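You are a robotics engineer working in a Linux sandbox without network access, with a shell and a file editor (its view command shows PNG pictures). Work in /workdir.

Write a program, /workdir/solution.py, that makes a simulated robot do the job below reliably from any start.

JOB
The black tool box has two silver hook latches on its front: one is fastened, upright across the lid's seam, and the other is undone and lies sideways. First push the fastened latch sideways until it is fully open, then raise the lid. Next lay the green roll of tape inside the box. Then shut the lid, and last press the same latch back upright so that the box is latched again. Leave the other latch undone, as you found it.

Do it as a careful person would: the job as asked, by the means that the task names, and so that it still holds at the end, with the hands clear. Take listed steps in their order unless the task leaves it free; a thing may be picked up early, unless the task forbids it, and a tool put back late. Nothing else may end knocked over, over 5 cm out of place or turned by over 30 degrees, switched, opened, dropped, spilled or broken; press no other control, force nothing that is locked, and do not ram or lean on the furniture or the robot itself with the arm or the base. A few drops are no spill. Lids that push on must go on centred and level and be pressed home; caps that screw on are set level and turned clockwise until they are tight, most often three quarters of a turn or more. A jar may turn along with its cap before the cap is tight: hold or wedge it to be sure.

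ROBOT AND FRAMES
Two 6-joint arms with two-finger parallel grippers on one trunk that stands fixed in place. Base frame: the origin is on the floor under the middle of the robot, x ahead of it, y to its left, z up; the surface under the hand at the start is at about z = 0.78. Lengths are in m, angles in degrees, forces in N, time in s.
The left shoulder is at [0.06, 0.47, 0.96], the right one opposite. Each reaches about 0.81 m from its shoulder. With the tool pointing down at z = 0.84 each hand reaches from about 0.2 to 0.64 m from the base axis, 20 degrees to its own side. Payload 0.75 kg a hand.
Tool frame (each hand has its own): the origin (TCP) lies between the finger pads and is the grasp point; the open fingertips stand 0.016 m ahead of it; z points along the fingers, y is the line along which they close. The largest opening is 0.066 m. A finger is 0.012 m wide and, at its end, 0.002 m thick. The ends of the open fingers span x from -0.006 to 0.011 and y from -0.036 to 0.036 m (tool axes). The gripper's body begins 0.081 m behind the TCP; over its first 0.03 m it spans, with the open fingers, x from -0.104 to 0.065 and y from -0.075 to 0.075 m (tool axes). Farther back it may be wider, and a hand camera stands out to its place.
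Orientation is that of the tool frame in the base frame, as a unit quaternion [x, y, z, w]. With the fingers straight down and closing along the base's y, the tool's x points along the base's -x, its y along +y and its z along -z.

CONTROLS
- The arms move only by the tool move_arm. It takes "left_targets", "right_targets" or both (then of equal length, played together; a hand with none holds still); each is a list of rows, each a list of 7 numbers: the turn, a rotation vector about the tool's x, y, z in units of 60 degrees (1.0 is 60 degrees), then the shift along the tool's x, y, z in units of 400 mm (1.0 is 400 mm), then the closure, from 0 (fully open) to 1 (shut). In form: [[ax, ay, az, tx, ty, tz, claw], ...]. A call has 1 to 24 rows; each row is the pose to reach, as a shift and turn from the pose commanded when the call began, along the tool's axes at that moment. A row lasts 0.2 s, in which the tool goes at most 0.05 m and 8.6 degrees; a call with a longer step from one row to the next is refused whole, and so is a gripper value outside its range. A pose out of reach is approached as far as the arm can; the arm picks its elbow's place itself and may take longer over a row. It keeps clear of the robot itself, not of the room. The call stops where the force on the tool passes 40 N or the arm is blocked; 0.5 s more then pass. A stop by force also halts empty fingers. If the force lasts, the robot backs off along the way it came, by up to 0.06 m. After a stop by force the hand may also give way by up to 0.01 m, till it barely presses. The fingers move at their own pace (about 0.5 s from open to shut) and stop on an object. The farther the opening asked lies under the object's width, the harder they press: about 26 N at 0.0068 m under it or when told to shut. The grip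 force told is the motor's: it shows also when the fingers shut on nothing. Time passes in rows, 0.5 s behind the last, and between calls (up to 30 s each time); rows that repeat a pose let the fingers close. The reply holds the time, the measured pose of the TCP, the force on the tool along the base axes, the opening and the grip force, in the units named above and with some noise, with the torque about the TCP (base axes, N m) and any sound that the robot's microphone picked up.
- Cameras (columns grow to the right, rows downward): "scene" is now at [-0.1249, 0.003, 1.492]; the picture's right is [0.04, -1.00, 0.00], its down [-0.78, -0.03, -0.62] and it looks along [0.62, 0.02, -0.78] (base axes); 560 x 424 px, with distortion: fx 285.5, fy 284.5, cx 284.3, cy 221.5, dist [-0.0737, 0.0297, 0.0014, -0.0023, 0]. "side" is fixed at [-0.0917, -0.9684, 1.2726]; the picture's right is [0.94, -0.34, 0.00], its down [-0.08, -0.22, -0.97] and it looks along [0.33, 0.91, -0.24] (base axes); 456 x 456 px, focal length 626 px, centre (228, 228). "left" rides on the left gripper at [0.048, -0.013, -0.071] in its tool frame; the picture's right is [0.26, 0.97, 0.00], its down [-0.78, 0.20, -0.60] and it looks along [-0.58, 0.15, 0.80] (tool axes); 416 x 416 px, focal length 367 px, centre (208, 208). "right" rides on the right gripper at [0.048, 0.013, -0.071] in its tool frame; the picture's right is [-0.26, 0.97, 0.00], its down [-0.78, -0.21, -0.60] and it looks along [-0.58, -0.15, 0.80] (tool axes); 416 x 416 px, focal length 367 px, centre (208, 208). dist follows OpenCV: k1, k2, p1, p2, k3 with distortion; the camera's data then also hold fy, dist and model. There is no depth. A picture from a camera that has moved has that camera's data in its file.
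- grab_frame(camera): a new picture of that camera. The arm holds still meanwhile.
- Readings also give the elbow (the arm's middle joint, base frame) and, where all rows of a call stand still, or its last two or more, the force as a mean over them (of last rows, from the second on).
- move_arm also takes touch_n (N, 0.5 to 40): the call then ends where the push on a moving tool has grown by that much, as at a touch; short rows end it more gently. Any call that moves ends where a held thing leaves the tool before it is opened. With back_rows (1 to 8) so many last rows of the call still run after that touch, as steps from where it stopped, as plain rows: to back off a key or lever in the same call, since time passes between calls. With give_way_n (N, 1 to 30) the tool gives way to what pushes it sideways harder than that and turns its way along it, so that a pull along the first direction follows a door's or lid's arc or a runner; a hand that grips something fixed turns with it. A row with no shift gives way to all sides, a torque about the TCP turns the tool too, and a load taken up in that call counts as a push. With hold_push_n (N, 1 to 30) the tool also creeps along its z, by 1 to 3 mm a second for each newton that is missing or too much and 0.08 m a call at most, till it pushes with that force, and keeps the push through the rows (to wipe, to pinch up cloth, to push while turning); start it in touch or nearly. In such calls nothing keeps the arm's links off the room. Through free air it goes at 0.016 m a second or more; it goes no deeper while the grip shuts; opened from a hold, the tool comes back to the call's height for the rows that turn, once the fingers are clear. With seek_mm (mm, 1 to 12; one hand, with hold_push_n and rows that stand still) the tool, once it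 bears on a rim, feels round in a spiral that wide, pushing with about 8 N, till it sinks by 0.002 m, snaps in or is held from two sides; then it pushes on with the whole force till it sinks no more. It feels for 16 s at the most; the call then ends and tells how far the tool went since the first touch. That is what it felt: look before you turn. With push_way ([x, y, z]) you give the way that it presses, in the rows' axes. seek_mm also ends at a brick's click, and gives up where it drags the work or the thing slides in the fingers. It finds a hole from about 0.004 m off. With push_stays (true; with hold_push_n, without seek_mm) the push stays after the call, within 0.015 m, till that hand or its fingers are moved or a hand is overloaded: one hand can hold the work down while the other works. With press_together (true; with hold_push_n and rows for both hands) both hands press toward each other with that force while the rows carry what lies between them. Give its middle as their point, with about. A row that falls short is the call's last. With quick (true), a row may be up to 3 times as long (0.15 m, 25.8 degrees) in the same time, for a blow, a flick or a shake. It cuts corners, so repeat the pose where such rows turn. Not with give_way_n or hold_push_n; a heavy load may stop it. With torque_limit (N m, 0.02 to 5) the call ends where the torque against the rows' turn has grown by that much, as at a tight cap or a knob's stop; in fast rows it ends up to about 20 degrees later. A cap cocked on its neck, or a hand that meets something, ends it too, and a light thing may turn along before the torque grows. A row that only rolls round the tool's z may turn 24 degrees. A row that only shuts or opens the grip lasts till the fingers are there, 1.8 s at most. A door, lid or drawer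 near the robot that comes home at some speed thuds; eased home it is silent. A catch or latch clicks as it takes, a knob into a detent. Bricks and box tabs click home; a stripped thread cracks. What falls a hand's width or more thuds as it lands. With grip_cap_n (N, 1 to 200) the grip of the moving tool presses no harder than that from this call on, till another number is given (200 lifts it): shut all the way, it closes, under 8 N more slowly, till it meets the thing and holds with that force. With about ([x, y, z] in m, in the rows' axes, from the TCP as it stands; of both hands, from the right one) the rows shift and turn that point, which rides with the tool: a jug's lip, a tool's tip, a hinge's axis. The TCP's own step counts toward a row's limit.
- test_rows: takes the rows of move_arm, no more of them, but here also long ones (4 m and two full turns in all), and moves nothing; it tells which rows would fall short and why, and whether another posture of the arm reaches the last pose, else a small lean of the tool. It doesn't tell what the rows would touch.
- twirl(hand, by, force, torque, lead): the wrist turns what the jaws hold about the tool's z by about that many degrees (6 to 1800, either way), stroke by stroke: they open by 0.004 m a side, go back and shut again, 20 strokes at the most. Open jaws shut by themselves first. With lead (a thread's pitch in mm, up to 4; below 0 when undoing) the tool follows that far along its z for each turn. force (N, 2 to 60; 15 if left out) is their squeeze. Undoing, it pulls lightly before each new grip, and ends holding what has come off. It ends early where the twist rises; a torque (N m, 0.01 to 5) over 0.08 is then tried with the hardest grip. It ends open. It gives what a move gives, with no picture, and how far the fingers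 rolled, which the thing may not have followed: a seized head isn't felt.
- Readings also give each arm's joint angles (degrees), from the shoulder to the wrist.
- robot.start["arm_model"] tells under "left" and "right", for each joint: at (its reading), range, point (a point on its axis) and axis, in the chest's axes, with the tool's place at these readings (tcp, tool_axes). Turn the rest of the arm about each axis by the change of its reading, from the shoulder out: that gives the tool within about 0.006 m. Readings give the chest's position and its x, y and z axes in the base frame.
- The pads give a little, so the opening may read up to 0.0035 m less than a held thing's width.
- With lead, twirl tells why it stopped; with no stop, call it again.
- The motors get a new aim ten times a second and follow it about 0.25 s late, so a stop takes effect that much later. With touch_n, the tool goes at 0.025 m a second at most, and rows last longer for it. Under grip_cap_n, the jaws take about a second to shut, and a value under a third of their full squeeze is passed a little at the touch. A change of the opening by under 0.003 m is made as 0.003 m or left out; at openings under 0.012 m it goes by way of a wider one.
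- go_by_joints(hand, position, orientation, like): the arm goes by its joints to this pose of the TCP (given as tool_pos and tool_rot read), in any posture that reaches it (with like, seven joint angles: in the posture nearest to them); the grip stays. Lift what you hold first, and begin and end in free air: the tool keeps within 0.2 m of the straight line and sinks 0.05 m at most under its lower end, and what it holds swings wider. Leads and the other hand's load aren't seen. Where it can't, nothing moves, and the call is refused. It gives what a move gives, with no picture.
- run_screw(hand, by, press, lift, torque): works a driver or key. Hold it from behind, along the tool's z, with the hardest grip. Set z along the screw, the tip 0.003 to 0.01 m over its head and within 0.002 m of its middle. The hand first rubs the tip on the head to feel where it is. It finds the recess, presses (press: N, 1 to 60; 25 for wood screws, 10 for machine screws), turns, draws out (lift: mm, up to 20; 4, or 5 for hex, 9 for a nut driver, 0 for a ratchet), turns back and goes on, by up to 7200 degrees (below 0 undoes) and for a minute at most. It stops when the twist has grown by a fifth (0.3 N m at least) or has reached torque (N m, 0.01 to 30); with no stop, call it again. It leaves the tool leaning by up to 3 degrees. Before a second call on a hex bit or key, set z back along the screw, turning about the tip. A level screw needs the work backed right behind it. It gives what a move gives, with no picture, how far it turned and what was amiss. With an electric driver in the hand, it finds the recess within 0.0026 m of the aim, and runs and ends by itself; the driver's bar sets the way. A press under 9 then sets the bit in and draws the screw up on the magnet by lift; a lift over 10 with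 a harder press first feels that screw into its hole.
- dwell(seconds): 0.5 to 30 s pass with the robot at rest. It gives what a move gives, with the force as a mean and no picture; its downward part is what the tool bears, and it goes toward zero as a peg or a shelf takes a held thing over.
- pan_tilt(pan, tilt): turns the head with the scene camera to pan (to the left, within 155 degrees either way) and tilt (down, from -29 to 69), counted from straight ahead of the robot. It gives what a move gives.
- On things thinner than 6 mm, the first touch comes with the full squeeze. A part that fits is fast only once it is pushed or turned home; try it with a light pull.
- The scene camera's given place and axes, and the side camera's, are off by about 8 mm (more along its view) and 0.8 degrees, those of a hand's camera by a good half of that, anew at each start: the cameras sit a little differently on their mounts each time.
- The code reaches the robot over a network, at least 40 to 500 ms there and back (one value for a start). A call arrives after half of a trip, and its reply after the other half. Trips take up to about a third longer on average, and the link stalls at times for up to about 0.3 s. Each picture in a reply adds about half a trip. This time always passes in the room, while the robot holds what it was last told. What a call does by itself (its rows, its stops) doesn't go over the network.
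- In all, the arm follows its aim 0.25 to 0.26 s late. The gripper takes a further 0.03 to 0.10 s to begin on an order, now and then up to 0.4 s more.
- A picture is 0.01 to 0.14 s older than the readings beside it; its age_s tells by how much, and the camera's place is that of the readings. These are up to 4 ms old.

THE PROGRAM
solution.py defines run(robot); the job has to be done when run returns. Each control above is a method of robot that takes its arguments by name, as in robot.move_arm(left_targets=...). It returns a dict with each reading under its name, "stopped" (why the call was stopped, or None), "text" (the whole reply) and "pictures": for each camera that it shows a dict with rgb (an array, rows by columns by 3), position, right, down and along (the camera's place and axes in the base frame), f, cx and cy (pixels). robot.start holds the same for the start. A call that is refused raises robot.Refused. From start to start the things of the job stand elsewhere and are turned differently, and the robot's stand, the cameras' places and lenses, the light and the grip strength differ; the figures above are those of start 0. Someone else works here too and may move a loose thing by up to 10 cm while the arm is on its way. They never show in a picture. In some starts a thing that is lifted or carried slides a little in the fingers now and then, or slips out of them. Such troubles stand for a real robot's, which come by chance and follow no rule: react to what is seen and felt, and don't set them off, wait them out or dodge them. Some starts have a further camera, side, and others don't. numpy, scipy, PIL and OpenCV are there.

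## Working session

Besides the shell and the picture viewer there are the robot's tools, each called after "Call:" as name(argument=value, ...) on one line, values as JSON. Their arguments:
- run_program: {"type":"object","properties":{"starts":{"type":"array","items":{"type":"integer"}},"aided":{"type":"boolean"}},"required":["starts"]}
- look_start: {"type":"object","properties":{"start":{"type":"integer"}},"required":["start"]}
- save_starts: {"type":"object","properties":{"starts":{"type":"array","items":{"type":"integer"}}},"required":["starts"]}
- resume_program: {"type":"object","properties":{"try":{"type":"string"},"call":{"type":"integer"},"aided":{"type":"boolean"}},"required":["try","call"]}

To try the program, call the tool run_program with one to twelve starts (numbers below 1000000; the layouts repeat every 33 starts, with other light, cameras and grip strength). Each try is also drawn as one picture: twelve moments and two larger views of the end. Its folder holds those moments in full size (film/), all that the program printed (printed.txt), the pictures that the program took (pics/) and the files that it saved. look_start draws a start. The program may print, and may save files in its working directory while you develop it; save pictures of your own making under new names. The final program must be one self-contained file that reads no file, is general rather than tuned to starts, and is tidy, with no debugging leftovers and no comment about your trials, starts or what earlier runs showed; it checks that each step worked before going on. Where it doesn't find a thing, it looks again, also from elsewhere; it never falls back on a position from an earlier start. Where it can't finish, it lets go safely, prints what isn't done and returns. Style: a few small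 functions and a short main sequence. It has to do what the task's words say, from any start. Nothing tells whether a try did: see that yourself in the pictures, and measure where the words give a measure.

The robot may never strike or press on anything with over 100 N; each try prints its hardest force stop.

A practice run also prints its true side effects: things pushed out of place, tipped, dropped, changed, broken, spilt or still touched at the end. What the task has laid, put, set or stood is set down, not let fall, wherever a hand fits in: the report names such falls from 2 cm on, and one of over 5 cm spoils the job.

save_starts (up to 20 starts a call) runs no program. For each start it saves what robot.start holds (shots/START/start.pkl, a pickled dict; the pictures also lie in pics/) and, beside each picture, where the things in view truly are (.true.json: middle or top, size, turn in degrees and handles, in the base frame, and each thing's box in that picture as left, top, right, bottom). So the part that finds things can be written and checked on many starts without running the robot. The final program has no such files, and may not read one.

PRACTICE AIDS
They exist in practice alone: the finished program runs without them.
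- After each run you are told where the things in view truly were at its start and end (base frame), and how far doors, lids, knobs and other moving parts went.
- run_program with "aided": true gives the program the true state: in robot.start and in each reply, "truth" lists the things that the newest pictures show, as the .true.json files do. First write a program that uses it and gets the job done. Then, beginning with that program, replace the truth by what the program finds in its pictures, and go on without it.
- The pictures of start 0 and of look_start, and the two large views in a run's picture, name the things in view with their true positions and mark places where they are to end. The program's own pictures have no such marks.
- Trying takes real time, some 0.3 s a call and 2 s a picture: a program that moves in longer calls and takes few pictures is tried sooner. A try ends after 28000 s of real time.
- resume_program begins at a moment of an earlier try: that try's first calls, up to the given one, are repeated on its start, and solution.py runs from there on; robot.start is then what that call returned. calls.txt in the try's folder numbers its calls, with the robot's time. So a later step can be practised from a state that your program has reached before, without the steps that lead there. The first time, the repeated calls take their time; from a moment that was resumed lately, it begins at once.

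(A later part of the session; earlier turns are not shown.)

```bash
cd /workdir && grep -nE "^(move|  look) (10[0-9]|11[0-9]|120) " runs/031_start13/notes.txt | cut -c1-220; cat runs/031_start13/printed.txt | tail -20; sed -n 105,118p runs/031_start13/calls.txt | cut -c1-300
```

```text
112:move 100 pick_tape right err [-0.5 -0.1  0.6] F [-11.3  -8.1   4.8] w 66.1 lead [-0.   0.5 -0.4 -0.2 -0.5  0.2] T h 90.0 l 105.0 b [0.39, 0.238] -98.0 t [0.459, -0.141, 0.789] 0
113:move 101 pick_tape right err [0.3 0.1 1.4] F [-12.4  -8.1   4.7] w 66.1 lead [-0.   0.6 -0.3 -0.4 -0.6  0. ] T h 90.0 l 105.0 b [0.39, 0.238] -98.0 t [0.459, -0.141, 0.789] 0
114:move 103 lay_in_box right err [-2.6 -0.3 -4.4] F [14.   9.4 -9.9] w 60.8 lead [-0.  -1.7  0.4 -0.7 -0.4  0.5] T h 90.0 l 105.0 b [0.39, 0.238] -98.0 t [0.456, -0.142, 0.792] 1
115:move 104 lay_in_box right err [ 0.4 -1.2 -0.8] F [ -2.7  -0.3 -10.3] w 60.8 lead [ 0.1 -1.5 -0.9 -1.1  0.1  1.1] T h 90.0 l 105.0 b [0.39, 0.238] -98.0 t [0.46, -0.142, 0.959] 0
116:move 105 lay_in_box right err [2.6 0.8 6.3] F [2.1 3.2 7.8] w 60.8 lead [ 0.1  0.7  0.5 -0.2 -0.3 -0.1] T h 90.0 l 105.0 b [0.39, 0.238] -98.0 t [0.337, -0.075, 0.999] 25
117:  look 106 lay_in_box right match 0.81  shift [-1.9 -1.3  2.2] [104.3] [386.8 246.4  -7.6] [ 455.2 -137.4] 0.6s T h 90.0 l 105.0 b [0.39, 0.238] -98.0 t [0.337, -0.075, 0.999] 25
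118:move 107 lay_in_box right err [ 0.6 -1.6 -3.4] F [-17.3 -31.2  -4.2] w 60.8 lead [ 0.1  0.2  0.1 -0.  -0.5  0.4] T h 90.0 l 105.0 b [0.39, 0.238] -98.0 t [0.368, 0.147, 0.896] 1
119:move 108 lay_in_box right err [-0.4  0.7  1.1] F [-4.1 -7.9  2.5] w 60.8 lead [ 0.1 -0.2  1.2  0.2 -1.1  0. ] T h 90.0 l 105.0 b [0.39, 0.238] -98.0 t [0.368, 0.158, 0.881] 1
120:move 109 lay_in_box right err [ -6.1 -11.2  -1.3] F [ 0.3 -1.4  4.5] w 60.8 lead [ 0.1 -0.   1.2  0.1 -0.9 -0.2] T h 90.0 l 105.0 b [0.39, 0.238] -98.0 t [0.367, 0.176, 0.808] 2
121:move 110 lay_in_box right err [ -6.3 -11.1   8.4] F [3.5 8.4 7.1] w 60.8 lead [ 0.  -0.   2.1  0.4 -1.4 -0.7] T h 90.0 l 105.0 b [0.39, 0.238] -98.0 t [0.367, 0.177, 0.795] 3
123:move 112 lay_in_box right err [  6.9  52.6 -69.4] F [-16.3 -30.6  -1.4] w 66.1 lead [-0.  0. -0. -0.  0.  0.] T h 90.0 l 105.0 b [0.388, 0.232] -97.0 t [0.365, 0.171, 0.793] 0
124:move 113 retreat right err [0.4 1.6 3.3] F [-17.2 -30.8  -1.5] w 66.1 lead [-0.  -0.1  0.7  0.1 -0.1 -0. ] T h 90.0 l 105.0 b [0.388, 0.232] -97.0 t [0.365, 0.171, 0.793] 0
125:move 114 retreat right err [ -7.  -15.1 -29.4] F [ 7.6 12.4 -1.3] w 66.1 lead [-0.   2.1 -8.1 -0.3  4.5  0.9] T h 90.0 l 105.0 b [0.388, 0.232] -97.0 t [0.365, 0.171, 0.793] 0
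126:move 115 retreat right err [10.6  7.6 24.8] F [8.1 7.9 6.7] w 66.1 lead [ 0.6  0.1 -0.9 -0.7  1.6  0.8] T h 90.0 l 105.0 b [0.388, 0.232] -97.0 t [0.365, 0.171, 0.793] 0
127:  look 117 survey scene match 0.89  shift  [104.2] [383.8 239.9  -7.6] [ 455.1 -137.4] 0.6s T h 90.0 l 105.0 b [0.388, 0.232] -97.0 t [0.365, 0.171, 0.793] 0
129:move 119 retreat right err [-0.4 -0.6 -0.7] F [7.2 6.5 4.1] w 66.1 lead [ 0.8  0.1 -1.1 -0.9  1.6  0.8] T h 90.0 l 105.0 b [0.388, 0.232] -97.0 t [0.365, 0.171, 0.793] 0
130:move 120 retreat right err [-0.4 -0.9 -0.5] F [ 1.3  0.5 -7.6] w 66.1 lead [ 1.2  0.2 -1.9 -1.2  1.6  0.9] T h 90.0 l 105.0 b [0.388, 0.232] -97.0 t [0.365, 0.171, 0.793] 0
dev: shoved T h 90.0 l 105.0 b [0.39, 0.238] -98.0 t [0.459, -0.141, 0.789] 0
stance (36, 0) tape by box [ 120. -370.]
   !! 112 move_arm ['stopped in row 14 (right hand): the force on the tool passed its limit at 40 N (the readings are from after the stop); the commanded pose is now the measured one']
stow_tape, try 1: stopped in row 14 (right hand): the force on the tool passed its limit at 40 N (the readings are from after the stop); the commanded pose is now the measured one
Done: the tape is in the box, and the box is shut and latched.
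calls 189 time 379.3 low matches [(65, 0.7), (67, 0.61), (136, 0.7), (138, 0.67)]
105 215.4 s move_arm
106 215.8 s grab_frame
107 220.3 s move_arm
108 221.8 s move_arm
109 225.1 s move_arm
110 227.5 s move_arm
111 229.2 s move_arm
112 232.8 s move_arm
113 234.0 s move_arm
114 236.7 s move_arm
115 240.4 s move_arm
116 241.8 s pan_tilt
117 242.2 s grab_frame
118 243.2 s grab_frame
```

Call:
run_program(starts=[1024,1025,1026,1027,1028,1029,1030,1031,1032,1033,1034,1035])

```text
start 1024: the program ran to its end; ended at 284 s after 178 calls; force stops 0; side effects: none; picture: runs/032_start1024/film.png
truly, at the start (base frame, m): right tool box hook middle [0.279, -0.019, 0.905], turned to 0.0 degrees (shut 0.0, open 90.0); tool box lid middle [0.388, 0.1, 0.947], turned to -0.0 degrees (shut 0.0, open 105.0); insulating tape middle [0.293, -0.311, 0.789], turned -17.0 degrees; left tool box hook middle [0.279, 0.187, 0.875], turned to 90.0 degrees (shut 0.0, open 90.0); tool box middle [0.39, 0.1, 0.841], turned -90.0 degrees
truly, at the end (base frame, m): right tool box hook middle [0.278, -0.017, 0.905], turned to 0.0 degrees (shut 0.0, open 90.0); tool box lid middle [0.388, 0.101, 0.947], turned to -0.0 degrees (shut 0.0, open 105.0); insulating tape middle [0.381, 0.047, 0.793], turned -18.0 degrees; left tool box hook middle [0.28, 0.189, 0.875], turned to 90.0 degrees (shut 0.0, open 90.0); tool box middle [0.39, 0.101, 0.841], turned -90.0 degrees
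truly, parts that move: right tool box hook turns from 0 (shut) to 90 (open) degrees: 0 at the start, 0 to 90 on the way, 0 at the end; tool box lid turns from 0 (shut) to 105 (open) degrees: -0 at the start, -0 to 105 on the way, -0 at the end; left tool box hook turns from 0 (shut) to 90 (open) degrees: 90 at the start, 90 to 90 on the way, 90 at the end; amplifier treble knob turns from -135 (shut) to 135 (open) degrees: -0 at the start, -0 to -0 on the way, -0 at the end; amplifier bass knob turns from -135 (shut) to 135 (open) degrees: -0 at the start, -0 to -0 on the way, -0 at the end; amplifier volume knob turns from -135 (shut) to 135 (open) degrees: -0 at the start, -0 to -0 on the way, -0 at the end; test bulb switch turns from -11 (shut) to 11 (open) degrees: -11 at the start, -11 to -11 on the way, -11 at the end
Done: the tape is in the box, and the box is shut and latched.

start 1025: the program ran to its end; ended at 344 s after 180 calls; force stops 0; side effects: none; picture: runs/032_start1025/film.png
truly, at the start (base frame, m): right tool box hook middle [0.279, 0.032, 0.905], turned to 0.0 degrees (shut 0.0, open 90.0); tool box lid middle [0.388, 0.15, 0.947], turned to -0.0 degrees (shut 0.0, open 105.0); insulating tape middle [0.331, -0.115, 0.789], turned -98.0 degrees; left tool box hook middle [0.279, 0.238, 0.875], turned to 90.0 degrees (shut 0.0, open 90.0); tool box middle [0.39, 0.15, 0.841], turned -90.0 degrees; steel parts dish middle [0.57, 0.28, 0.801], turned -90.0 degrees; soldering iron rest middle [0.569, -0.03, 0.8], turned -90.0 degrees
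truly, at the end (base frame, m): right tool box hook middle [0.278, 0.031, 0.905], turned to 0.0 degrees (shut 0.0, open 90.0); tool box lid middle [0.388, 0.149, 0.947], turned to -0.0 degrees (shut 0.0, open 105.0); insulating tape middle [0.376, 0.096, 0.793], turned -99.0 degrees; left tool box hook middle [0.279, 0.237, 0.875], turned to 90.0 degrees (shut 0.0, open 90.0); tool box middle [0.389, 0.149, 0.841], turned -90.0 degrees
truly, parts that move: right tool box hook turns from 0 (shut) to 90 (open) degrees: 0 at the start, 0 to 90 on the way, 0 at the end; tool box lid turns from 0 (shut) to 105 (open) degrees: -0 at the start, -0 to 105 on the way, -0 at the end; left tool box hook turns from 0 (shut) to 90 (open) degrees: 90 at the start, 90 to 90 on the way, 90 at the end; amplifier treble knob turns from -135 (shut) to 135 (open) degrees: -0 at the start, -0 to -0 on the way, -0 at the end; amplifier bass knob turns from -135 (shut) to 135 (open) degrees: -0 at the start, -0 to -0 on the way, -0 at the end; amplifier volume knob turns from -135 (shut) to 135 (open) degrees: -0 at the start, -0 to -0 on the way, -0 at the end; test bulb switch turns from -11 (shut) to 11 (open) degrees: -11 at the start, -11 to -11 on the way, -11 at the end
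Done: the tape is in the box, and the box is shut and latched.

start 1026: the program ran to its end; ended at 301 s after 177 calls; force stops 0; side effects: none; picture: runs/032_start1026/film.png
truly, at the start (base frame, m): right tool box hook middle [0.206, 0.065, 0.905], turned to 0.0 degrees (shut 0.0, open 90.0); tool box lid middle [0.332, 0.165, 0.947], turned to -0.0 degrees (shut 0.0, open 105.0); insulating tape middle [0.283, -0.157, 0.789], turned 148.0 degrees; left tool box hook middle [0.238, 0.269, 0.874], turned to 90.0 degrees (shut 0.0, open 90.0); tool box middle [0.334, 0.165, 0.841], turned -99.0 degrees; soldering iron rest middle [0.569, -0.08, 0.8], turned -90.0 degrees; spare heating element middle [0.578, 0.059, 0.793], turned 60.0 degrees; new pointed soldering bit middle [0.586, 0.0, 0.783], turned -90.0 degrees
truly, at the end (base frame, m): right tool box hook middle [0.204, 0.069, 0.905], turned to 0.0 degrees (shut 0.0, open 90.0); tool box lid middle [0.332, 0.166, 0.947], turned to -0.0 degrees (shut 0.0, open 105.0); insulating tape middle [0.314, 0.12, 0.793], turned 147.0 degrees; left tool box hook middle [0.24, 0.272, 0.875], turned to 90.0 degrees (shut 0.0, open 90.0); tool box middle [0.334, 0.166, 0.841], turned -100.0 degrees
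truly, parts that move: right tool box hook turns from 0 (shut) to 90 (open) degrees: 0 at the start, 0 to 90 on the way, 0 at the end; tool box lid turns from 0 (shut) to 105 (open) degrees: -0 at the start, -0 to 105 on the way, -0 at the end; left tool box hook turns from 0 (shut) to 90 (open) degrees: 90 at the start, 90 to 90 on the way, 90 at the end; amplifier bass knob turns from -135 (shut) to 135 (open) degrees: -0 at the start, -0 to -0 on the way, -0 at the end; amplifier treble knob turns from -135 (shut) to 135 (open) degrees: -0 at the start, -0 to -0 on the way, -0 at the end; amplifier volume knob turns from -135 (shut) to 135 (open) degrees: -0 at the start, -0 to -0 on the way, -0 at the end; test bulb switch turns from -11 (shut) to 11 (open) degrees: -11 at the start, -11 to -11 on the way, -11 at the end
Done: the tape is in the box, and the box is shut and latched.

start 1027: the program ran to its end; ended at 324 s after 179 calls; force stops 0; side effects: none; picture: runs/032_start1027/film.png
truly, at the start (base frame, m): right tool box hook middle [0.279, 0.031, 0.905], turned to 0.0 degrees (shut 0.0, open 90.0); tool box lid middle [0.388, 0.15, 0.947], turned to -0.0 degrees (shut 0.0, open 105.0); insulating tape middle [0.263, -0.229, 0.789], turned -158.0 degrees; left tool box hook middle [0.279, 0.237, 0.875], turned to 90.0 degrees (shut 0.0, open 90.0); tool box middle [0.39, 0.15, 0.841], turned -90.0 degrees; steel parts dish middle [0.57, 0.28, 0.801], turned -90.0 degrees
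truly, at the end (base frame, m): right tool box hook middle [0.277, 0.033, 0.905], turned to 0.0 degrees (shut 0.0, open 90.0); tool box lid middle [0.387, 0.151, 0.947], turned to -0.0 degrees (shut 0.0, open 105.0); insulating tape middle [0.384, 0.096, 0.793], turned -160.0 degrees; left tool box hook middle [0.279, 0.239, 0.875], turned to 90.0 degrees (shut 0.0, open 90.0); tool box middle [0.389, 0.151, 0.841], turned -91.0 degrees
truly, parts that move: right tool box hook turns from 0 (shut) to 90 (open) degrees: 0 at the start, 0 to 90 on the way, 0 at the end; tool box lid turns from 0 (shut) to 105 (open) degrees: -0 at the start, -0 to 105 on the way, -0 at the end; left tool box hook turns from 0 (shut) to 90 (open) degrees: 90 at the start, 90 to 90 on the way, 90 at the end; amplifier treble knob turns from -135 (shut) to 135 (open) degrees: -0 at the start, -0 to -0 on the way, -0 at the end; test bulb switch turns from -11 (shut) to 11 (open) degrees: -11 at the start, -11 to -11 on the way, -11 at the end; amplifier bass knob turns from -135 (shut) to 135 (open) degrees: -0 at the start, -0 to -0 on the way, -0 at the end; amplifier volume knob turns from -135 (shut) to 135 (open) degrees: -0 at the start, -0 to -0 on the way, -0 at the end
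Done: the tape is in the box, and the box is shut and latched.

start 1028: the program ran to its end; ended at 300 s after 178 calls; force stops 0; side effects: none; picture: runs/032_start1028/film.png
truly, at the start (base frame, m): right tool box hook middle [0.212, -0.01, 0.905], turned to 0.0 degrees (shut 0.0, open 90.0); tool box lid middle [0.312, 0.116, 0.947], turned to -0.0 degrees (shut 0.0, open 105.0); insulating tape middle [0.363, -0.242, 0.789], turned 112.0 degrees; left tool box hook middle [0.197, 0.195, 0.875], turned to 90.0 degrees (shut 0.0, open 90.0); tool box middle [0.314, 0.116, 0.841], turned -86.0 degrees; spare heating element middle [0.578, 0.109, 0.793], turned 60.0 degrees; steel parts dish middle [0.57, 0.28, 0.801], turned -90.0 degrees; stick of solder middle [0.59, 0.17, 0.782], turned -84.0 degrees; new pointed soldering bit middle [0.586, 0.05, 0.783], turned -90.0 degrees; soldering iron rest middle [0.569, -0.03, 0.8], turned -90.0 degrees
truly, at the end (base frame, m): right tool box hook middle [0.211, -0.008, 0.905], turned to 0.0 degrees (shut 0.0, open 90.0); tool box lid middle [0.313, 0.117, 0.947], turned to -0.0 degrees (shut 0.0, open 105.0); insulating tape middle [0.3, 0.063, 0.793], turned 110.0 degrees; left tool box hook middle [0.198, 0.197, 0.875], turned to 90.0 degrees (shut 0.0, open 90.0); tool box middle [0.314, 0.117, 0.841], turned -86.0 degrees; tin of nuts middle [0.535, 0.4, 0.8], turned -90.0 degrees
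truly, parts that move: right tool box hook turns from 0 (shut) to 90 (open) degrees: 0 at the start, 0 to 90 on the way, 0 at the end; tool box lid turns from 0 (shut) to 105 (open) degrees: -0 at the start, -0 to 105 on the way, -0 at the end; left tool box hook turns from 0 (shut) to 90 (open) degrees: 90 at the start, 90 to 90 on the way, 90 at the end; amplifier treble knob turns from -135 (shut) to 135 (open) degrees: -0 at the start, -0 to -0 on the way, -0 at the end; amplifier bass knob turns from -135 (shut) to 135 (open) degrees: -0 at the start, -0 to -0 on the way, -0 at the end; amplifier volume knob turns from -135 (shut) to 135 (open) degrees: -0 at the start, -0 to -0 on the way, -0 at the end; test bulb switch turns from -11 (shut) to 11 (open) degrees: -11 at the start, -11 to -11 on the way, -11 at the end
Done: the tape is in the box, and the box is shut and latched.

start 1029: the program ran to its end; ended at 327 s after 175 calls; force stops 0; side effects: none; picture: runs/032_start1029/film.png
truly, at the start (base frame, m): right tool box hook middle [0.279, -0.019, 0.905], turned to 0.0 degrees (shut 0.0, open 90.0); tool box lid middle [0.388, 0.1, 0.947], turned to -0.0 degrees (shut 0.0, open 105.0); insulating tape middle [0.306, -0.148, 0.789], turned -83.0 degrees; left tool box hook middle [0.279, 0.187, 0.875], turned to 90.0 degrees (shut 0.0, open 90.0); tool box middle [0.39, 0.1, 0.841], turned -90.0 degrees; steel parts dish middle [0.57, 0.23, 0.801], turned -90.0 degrees; spare heating element middle [0.578, 0.059, 0.793], turned 60.0 degrees; stick of solder middle [0.59, 0.12, 0.782], turned -84.0 degrees
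truly, at the end (base frame, m): right tool box hook middle [0.278, -0.014, 0.905], turned to 0.0 degrees (shut 0.0, open 90.0); tool box lid middle [0.39, 0.103, 0.947], turned to -0.0 degrees (shut 0.0, open 105.0); insulating tape middle [0.38, 0.051, 0.793], turned -83.0 degrees; left tool box hook middle [0.282, 0.192, 0.875], turned to 90.0 degrees (shut 0.0, open 90.0); tool box middle [0.391, 0.103, 0.841], turned -91.0 degrees
truly, parts that move: right tool box hook turns from 0 (shut) to 90 (open) degrees: 0 at the start, 0 to 90 on the way, 0 at the end; tool box lid turns from 0 (shut) to 105 (open) degrees: -0 at the start, -0 to 105 on the way, -0 at the end; left tool box hook turns from 0 (shut) to 90 (open) degrees: 90 at the start, 90 to 90 on the way, 90 at the end; amplifier treble knob turns from -135 (shut) to 135 (open) degrees: -0 at the start, -0 to -0 on the way, -0 at the end; amplifier bass knob turns from -135 (shut) to 135 (open) degrees: -0 at the start, -0 to -0 on the way, -0 at the end; amplifier volume knob turns from -135 (shut) to 135 (open) degrees: -0 at the start, -0 to -0 on the way, -0 at the end; test bulb switch turns from -11 (shut) to 11 (open) degrees: -11 at the start, -11 to -11 on the way, -11 at the end
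Done: the tape is in the box, and the box is shut and latched.

start 1030: the program ran to its end; ended at 316 s after 173 calls; force stops 0; side effects: none; picture: runs/032_start1030/film.png
truly, at the start (base frame, m): right tool box hook middle [0.279, 0.032, 0.905], turned to 0.0 degrees (shut 0.0, open 90.0); tool box lid middle [0.388, 0.15, 0.947], turned to -0.0 degrees (shut 0.0, open 105.0); insulating tape middle [0.364, -0.265, 0.789], turned 95.0 degrees; left tool box hook middle [0.279, 0.238, 0.875], turned to 90.0 degrees (shut 0.0, open 90.0); tool box middle [0.39, 0.15, 0.841], turned -90.0 degrees; soldering iron rest middle [0.569, -0.03, 0.8], turned -90.0 degrees
truly, at the end (base frame, m): right tool box hook middle [0.278, 0.034, 0.905], turned to 0.0 degrees (shut 0.0, open 90.0); tool box lid middle [0.388, 0.151, 0.947], turned to -0.0 degrees (shut 0.0, open 105.0); insulating tape middle [0.384, 0.097, 0.793], turned 94.0 degrees; left tool box hook middle [0.28, 0.24, 0.875], turned to 90.0 degrees (shut 0.0, open 90.0); tool box middle [0.39, 0.151, 0.841], turned -91.0 degrees
truly, parts that move: right tool box hook turns from 0 (shut) to 90 (open) degrees: 0 at the start, 0 to 90 on the way, 0 at the end; tool box lid turns from 0 (shut) to 105 (open) degrees: -0 at the start, -0 to 105 on the way, -0 at the end; left tool box hook turns from 0 (shut) to 90 (open) degrees: 90 at the start, 90 to 90 on the way, 90 at the end; amplifier treble knob turns from -135 (shut) to 135 (open) degrees: -0 at the start, -0 to -0 on the way, -0 at the end; test bulb switch turns from -11 (shut) to 11 (open) degrees: -11 at the start, -11 to -11 on the way, -11 at the end; amplifier bass knob turns from -135 (shut)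 to 135 (open) degrees: -0 at the start, -0 to -0 on the way, -0 at the end; amplifier volume knob turns from -135 (shut) to 135 (open) degrees: -0 at the start, -0 to -0 on the way, -0 at the end
Done: the tape is in the box, and the box is shut and latched.

start 1031: the program ran to its end; ended at 319 s after 179 calls; force stops 0; side effects: none; picture: runs/032_start1031/film.png
truly, at the start (base frame, m): right tool box hook middle [0.242, 0.08, 0.905], turned to 0.0 degrees (shut 0.0, open 90.0); tool box lid middle [0.34, 0.208, 0.947], turned to -0.0 degrees (shut 0.0, open 105.0); insulating tape middle [0.279, -0.27, 0.789], turned 165.0 degrees; left tool box hook middle [0.224, 0.285, 0.875], turned to 90.0 degrees (shut 0.0, open 90.0); tool box middle [0.342, 0.208, 0.841], turned -85.0 degrees; soldering iron rest middle [0.569, -0.03, 0.8], turned -90.0 degrees
truly, at the end (base frame, m): right tool box hook middle [0.24, 0.081, 0.905], turned to 0.0 degrees (shut 0.0, open 90.0); tool box lid middle [0.339, 0.208, 0.947], turned to -0.0 degrees (shut 0.0, open 105.0); insulating tape middle [0.328, 0.155, 0.793], turned 165.0 degrees; left tool box hook middle [0.224, 0.287, 0.875], turned to 90.0 degrees (shut 0.0, open 90.0); tool box middle [0.341, 0.208, 0.841], turned -86.0 degrees
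truly, parts that move: right tool box hook turns from 0 (shut) to 90 (open) degrees: 0 at the start, 0 to 90 on the way, 0 at the end; tool box lid turns from 0 (shut) to 105 (open) degrees: -0 at the start, -0 to 105 on the way, -0 at the end; left tool box hook turns from 0 (shut) to 90 (open) degrees: 90 at the start, 90 to 90 on the way, 90 at the end; amplifier bass knob turns from -135 (shut) to 135 (open) degrees: -0 at the start, -0 to -0 on the way, -0 at the end; amplifier treble knob turns from -135 (shut) to 135 (open) degrees: -0 at the start, -0 to -0 on the way, -0 at the end; amplifier volume knob turns from -135 (shut) to 135 (open) degrees: -0 at the start, -0 to -0 on the way, -0 at the end; test bulb switch turns from -11 (shut) to 11 (open) degrees: -11 at the start, -11 to -11 on the way, -11 at the end
Done: the tape is in the box, and the box is shut and latched.

start 1032: the program ran to its end; ended at 284 s after 172 calls; force stops 0; side effects: none; picture: runs/032_start1032/film.png
truly, at the start (base frame, m): right tool box hook middle [0.279, 0.031, 0.905], turned to 0.0 degrees (shut 0.0, open 90.0); tool box lid middle [0.388, 0.15, 0.947], turned to -0.0 degrees (shut 0.0, open 105.0); insulating tape middle [0.388, -0.162, 0.789], turned -145.0 degrees; left tool box hook middle [0.279, 0.237, 0.875], turned to 90.0 degrees (shut 0.0, open 90.0); tool box middle [0.39, 0.15, 0.841], turned -90.0 degrees; steel parts dish middle [0.57, 0.28, 0.801], turned -90.0 degrees
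truly, at the end (base frame, m): right tool box hook middle [0.277, 0.036, 0.905], turned to 0.0 degrees (shut 0.0, open 90.0); tool box lid middle [0.389, 0.152, 0.947], turned to -0.0 degrees (shut 0.0, open 105.0); insulating tape middle [0.385, 0.102, 0.793], turned -146.0 degrees; left tool box hook middle [0.282, 0.242, 0.875], turned to 90.0 degrees (shut 0.0, open 90.0); tool box middle [0.39, 0.152, 0.841], turned -91.0 degrees; tin of nuts middle [0.535, 0.4, 0.8], turned -90.0 degrees
truly, parts that move: right tool box hook turns from 0 (shut) to 90 (open) degrees: 0 at the start, 0 to 90 on the way, 0 at the end; tool box lid turns from 0 (shut) to 105 (open) degrees: -0 at the start, -0 to 105 on the way, -0 at the end; left tool box hook turns from 0 (shut) to 90 (open) degrees: 90 at the start, 90 to 90 on the way, 90 at the end; amplifier treble knob turns from -135 (shut) to 135 (open) degrees: -0 at the start, -0 to -0 on the way, -0 at the end; amplifier bass knob turns from -135 (shut) to 135 (open) degrees: -0 at the start, -0 to -0 on the way, -0 at the end; amplifier volume knob turns from -135 (shut) to 135 (open) degrees: -0 at the start, -0 to -0 on the way, -0 at the end; test bulb switch turns from -11 (shut) to 11 (open) degrees: -11 at the start, -11 to -11 on the way, -11 at the end
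Done: the tape is in the box, and the box is shut and latched.

start 1033: the program ran to its end; ended at 324 s after 176 calls; force stops 0; side effects: none; picture: runs/032_start1033/film.png
truly, at the start (base frame, m): right tool box hook middle [0.329, 0.032, 0.905], turned to 0.0 degrees (shut 0.0, open 90.0); tool box lid middle [0.438, 0.15, 0.947], turned to -0.0 degrees (shut 0.0, open 105.0); insulating tape middle [0.469, -0.216, 0.789], turned -126.0 degrees; left tool box hook middle [0.329, 0.238, 0.875], turned to 90.0 degrees (shut 0.0, open 90.0); tool box middle [0.44, 0.15, 0.841], turned -90.0 degrees
truly, at the end (base frame, m): right tool box hook middle [0.328, 0.032, 0.905], turned to 0.0 degrees (shut 0.0, open 90.0); tool box lid middle [0.438, 0.15, 0.947], turned to -0.0 degrees (shut 0.0, open 105.0); insulating tape middle [0.429, 0.096, 0.793], turned -127.0 degrees; left tool box hook middle [0.329, 0.238, 0.875], turned to 90.0 degrees (shut 0.0, open 90.0); tool box middle [0.44, 0.15, 0.841], turned -90.0 degrees
truly, parts that move: right tool box hook turns from 0 (shut) to 90 (open) degrees: 0 at the start, 0 to 90 on the way, 0 at the end; tool box lid turns from 0 (shut) to 105 (open) degrees: -0 at the start, -0 to 105 on the way, -0 at the end; left tool box hook turns from 0 (shut) to 90 (open) degrees: 90 at the start, 90 to 90 on the way, 90 at the end; amplifier treble knob turns from -135 (shut) to 135 (open) degrees: -0 at the start, -0 to -0 on the way, -0 at the end; amplifier bass knob turns from -135 (shut) to 135 (open) degrees: -0 at the start, -0 to -0 on the way, -0 at the end; amplifier volume knob turns from -135 (shut) to 135 (open) degrees: -0 at the start, -0 to -0 on the way, -0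 at the end; test bulb switch turns from -11 (shut) to 11 (open) degrees: -11 at the start, -11 to -11 on the way, -11 at the end
Done: the tape is in the box, and the box is shut and latched.

start 1034: the program ran to its end; ended at 329 s after 186 calls; force stops 0; side effects: none; picture: runs/032_start1034/film.png
truly, at the start (base frame, m): right tool box hook middle [0.279, 0.031, 0.905], turned to 0.0 degrees (shut 0.0, open 90.0); tool box lid middle [0.388, 0.15, 0.947], turned to -0.0 degrees (shut 0.0, open 105.0); insulating tape middle [0.302, -0.137, 0.789], turned -107.0 degrees; left tool box hook middle [0.279, 0.237, 0.875], turned to 90.0 degrees (shut 0.0, open 90.0); tool box middle [0.39, 0.15, 0.841], turned -90.0 degrees; steel parts dish middle [0.57, 0.28, 0.801], turned -90.0 degrees
truly, at the end (base frame, m): right tool box hook middle [0.277, 0.034, 0.905], turned to 0.0 degrees (shut 0.0, open 90.0); tool box lid middle [0.388, 0.151, 0.947], turned to -0.0 degrees (shut 0.0, open 105.0); insulating tape middle [0.373, 0.1, 0.793], turned -107.0 degrees; left tool box hook middle [0.28, 0.24, 0.875], turned to 90.0 degrees (shut 0.0, open 90.0); tool box middle [0.39, 0.151, 0.841], turned -91.0 degrees; tin of nuts middle [0.535, 0.4, 0.8], turned -90.0 degrees
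truly, parts that move: right tool box hook turns from 0 (shut) to 90 (open) degrees: 0 at the start, 0 to 90 on the way, 0 at the end; tool box lid turns from 0 (shut) to 105 (open) degrees: -0 at the start, -0 to 105 on the way, -0 at the end; left tool box hook turns from 0 (shut) to 90 (open) degrees: 90 at the start, 90 to 90 on the way, 90 at the end; amplifier treble knob turns from -135 (shut) to 135 (open) degrees: -0 at the start, -0 to -0 on the way, -0 at the end; amplifier bass knob turns from -135 (shut) to 135 (open) degrees: -0 at the start, -0 to -0 on the way, -0 at the end; amplifier volume knob turns from -135 (shut) to 135 (open) degrees: -0 at the start, -0 to -0 on the way, -0 at the end; test bulb switch turns from -11 (shut) to 11 (open) degrees: -11 at the start, -11 to -11 on the way, -11 at the end
find_fastened_latch, try 1: the latch is not to be seen
Done: the tape is in the box, and the box is shut and latched.

start 1035: the program ran to its end; ended at 293 s after 171 calls; force stops 0; side effects: none; picture: runs/032_start1035/film.png
truly, at the start (base frame, m): right tool box hook middle [0.236, 0.02, 0.905], turned to 0.0 degrees (shut 0.0, open 90.0); tool box lid middle [0.346, 0.137, 0.947], turned to -0.0 degrees (shut 0.0, open 105.0); insulating tape middle [0.265, -0.307, 0.789], turned -135.0 degrees; left tool box hook middle [0.238, 0.226, 0.875], turned to 90.0 degrees (shut 0.0, open 90.0); tool box middle [0.348, 0.137, 0.841], turned -91.0 degrees; steel parts dish middle [0.57, 0.23, 0.801], turned -90.0 degrees; spare heating element middle [0.578, 0.059, 0.793], turned 60.0 degrees; stick of solder middle [0.59, 0.12, 0.782], turned -84.0 degrees; soldering iron rest middle [0.569, -0.08, 0.8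], turned -90.0 degrees
truly, at the end (base frame, m): right tool box hook middle [0.234, 0.024, 0.905], turned to 0.0 degrees (shut 0.0, open 90.0); tool box lid middle [0.346, 0.139, 0.947], turned to -0.0 degrees (shut 0.0, open 105.0); insulating tape middle [0.336, 0.089, 0.793], turned -136.0 degrees; left tool box hook middle [0.24, 0.23, 0.875], turned to 90.0 degrees (shut 0.0, open 90.0); tool box middle [0.348, 0.139, 0.841], turned -92.0 degrees
truly, parts that move: right tool box hook turns from 0 (shut) to 90 (open) degrees: 0 at the start, 0 to 90 on the way, 0 at the end; tool box lid turns from 0 (shut) to 105 (open) degrees: -0 at the start, -0 to 105 on the way, -0 at the end; left tool box hook turns from 0 (shut) to 90 (open) degrees: 90 at the start, 90 to 90 on the way, 90 at the end; amplifier treble knob turns from -135 (shut) to 135 (open) degrees: -0 at the start, -0 to -0 on the way, -0 at the end; amplifier bass knob turns from -135 (shut) to 135 (open) degrees: -0 at the start, -0 to -0 on the way, -0 at the end; amplifier volume knob turns from -135 (shut) to 135 (open) degrees: -0 at the start, -0 to -0 on the way, -0 at the end; test bulb switch turns from -11 (shut) to 11 (open) degrees: -11 at the start, -11 to -11 on the way, -11 at the end
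Done: the tape is in the box, and the box is shut and latched.
```

```bash
cd /workdir && cat src/a_base.py src/b_robot.py src/c_task.py | cmp - solution.py && echo "solution.py = src" && md5sum solution.py && ls runs | tail -14 && cat runs/032_start1034/printed.txt && ls runs/032_start1034/pics | head -12
```

```text
solution.py = src
d88c7d1396629c1652585ed438303dd0  solution.py
031_start8
031_start95
032_start1024
032_start1025
032_start1026
032_start1027
032_start1028
032_start1029
032_start1030
032_start1031
032_start1032
032_start1033
032_start1034
032_start1035
find_fastened_latch, try 1: the latch is not to be seen
Done: the tape is in the box, and the box is shut and latched.
000_left.json
000_left.png
000_right.json
000_right.png
000_scene.json
000_scene.png
000_side.json
000_side.png
005_scene.json
005_scene.png
007_left.json
007_left.png
```

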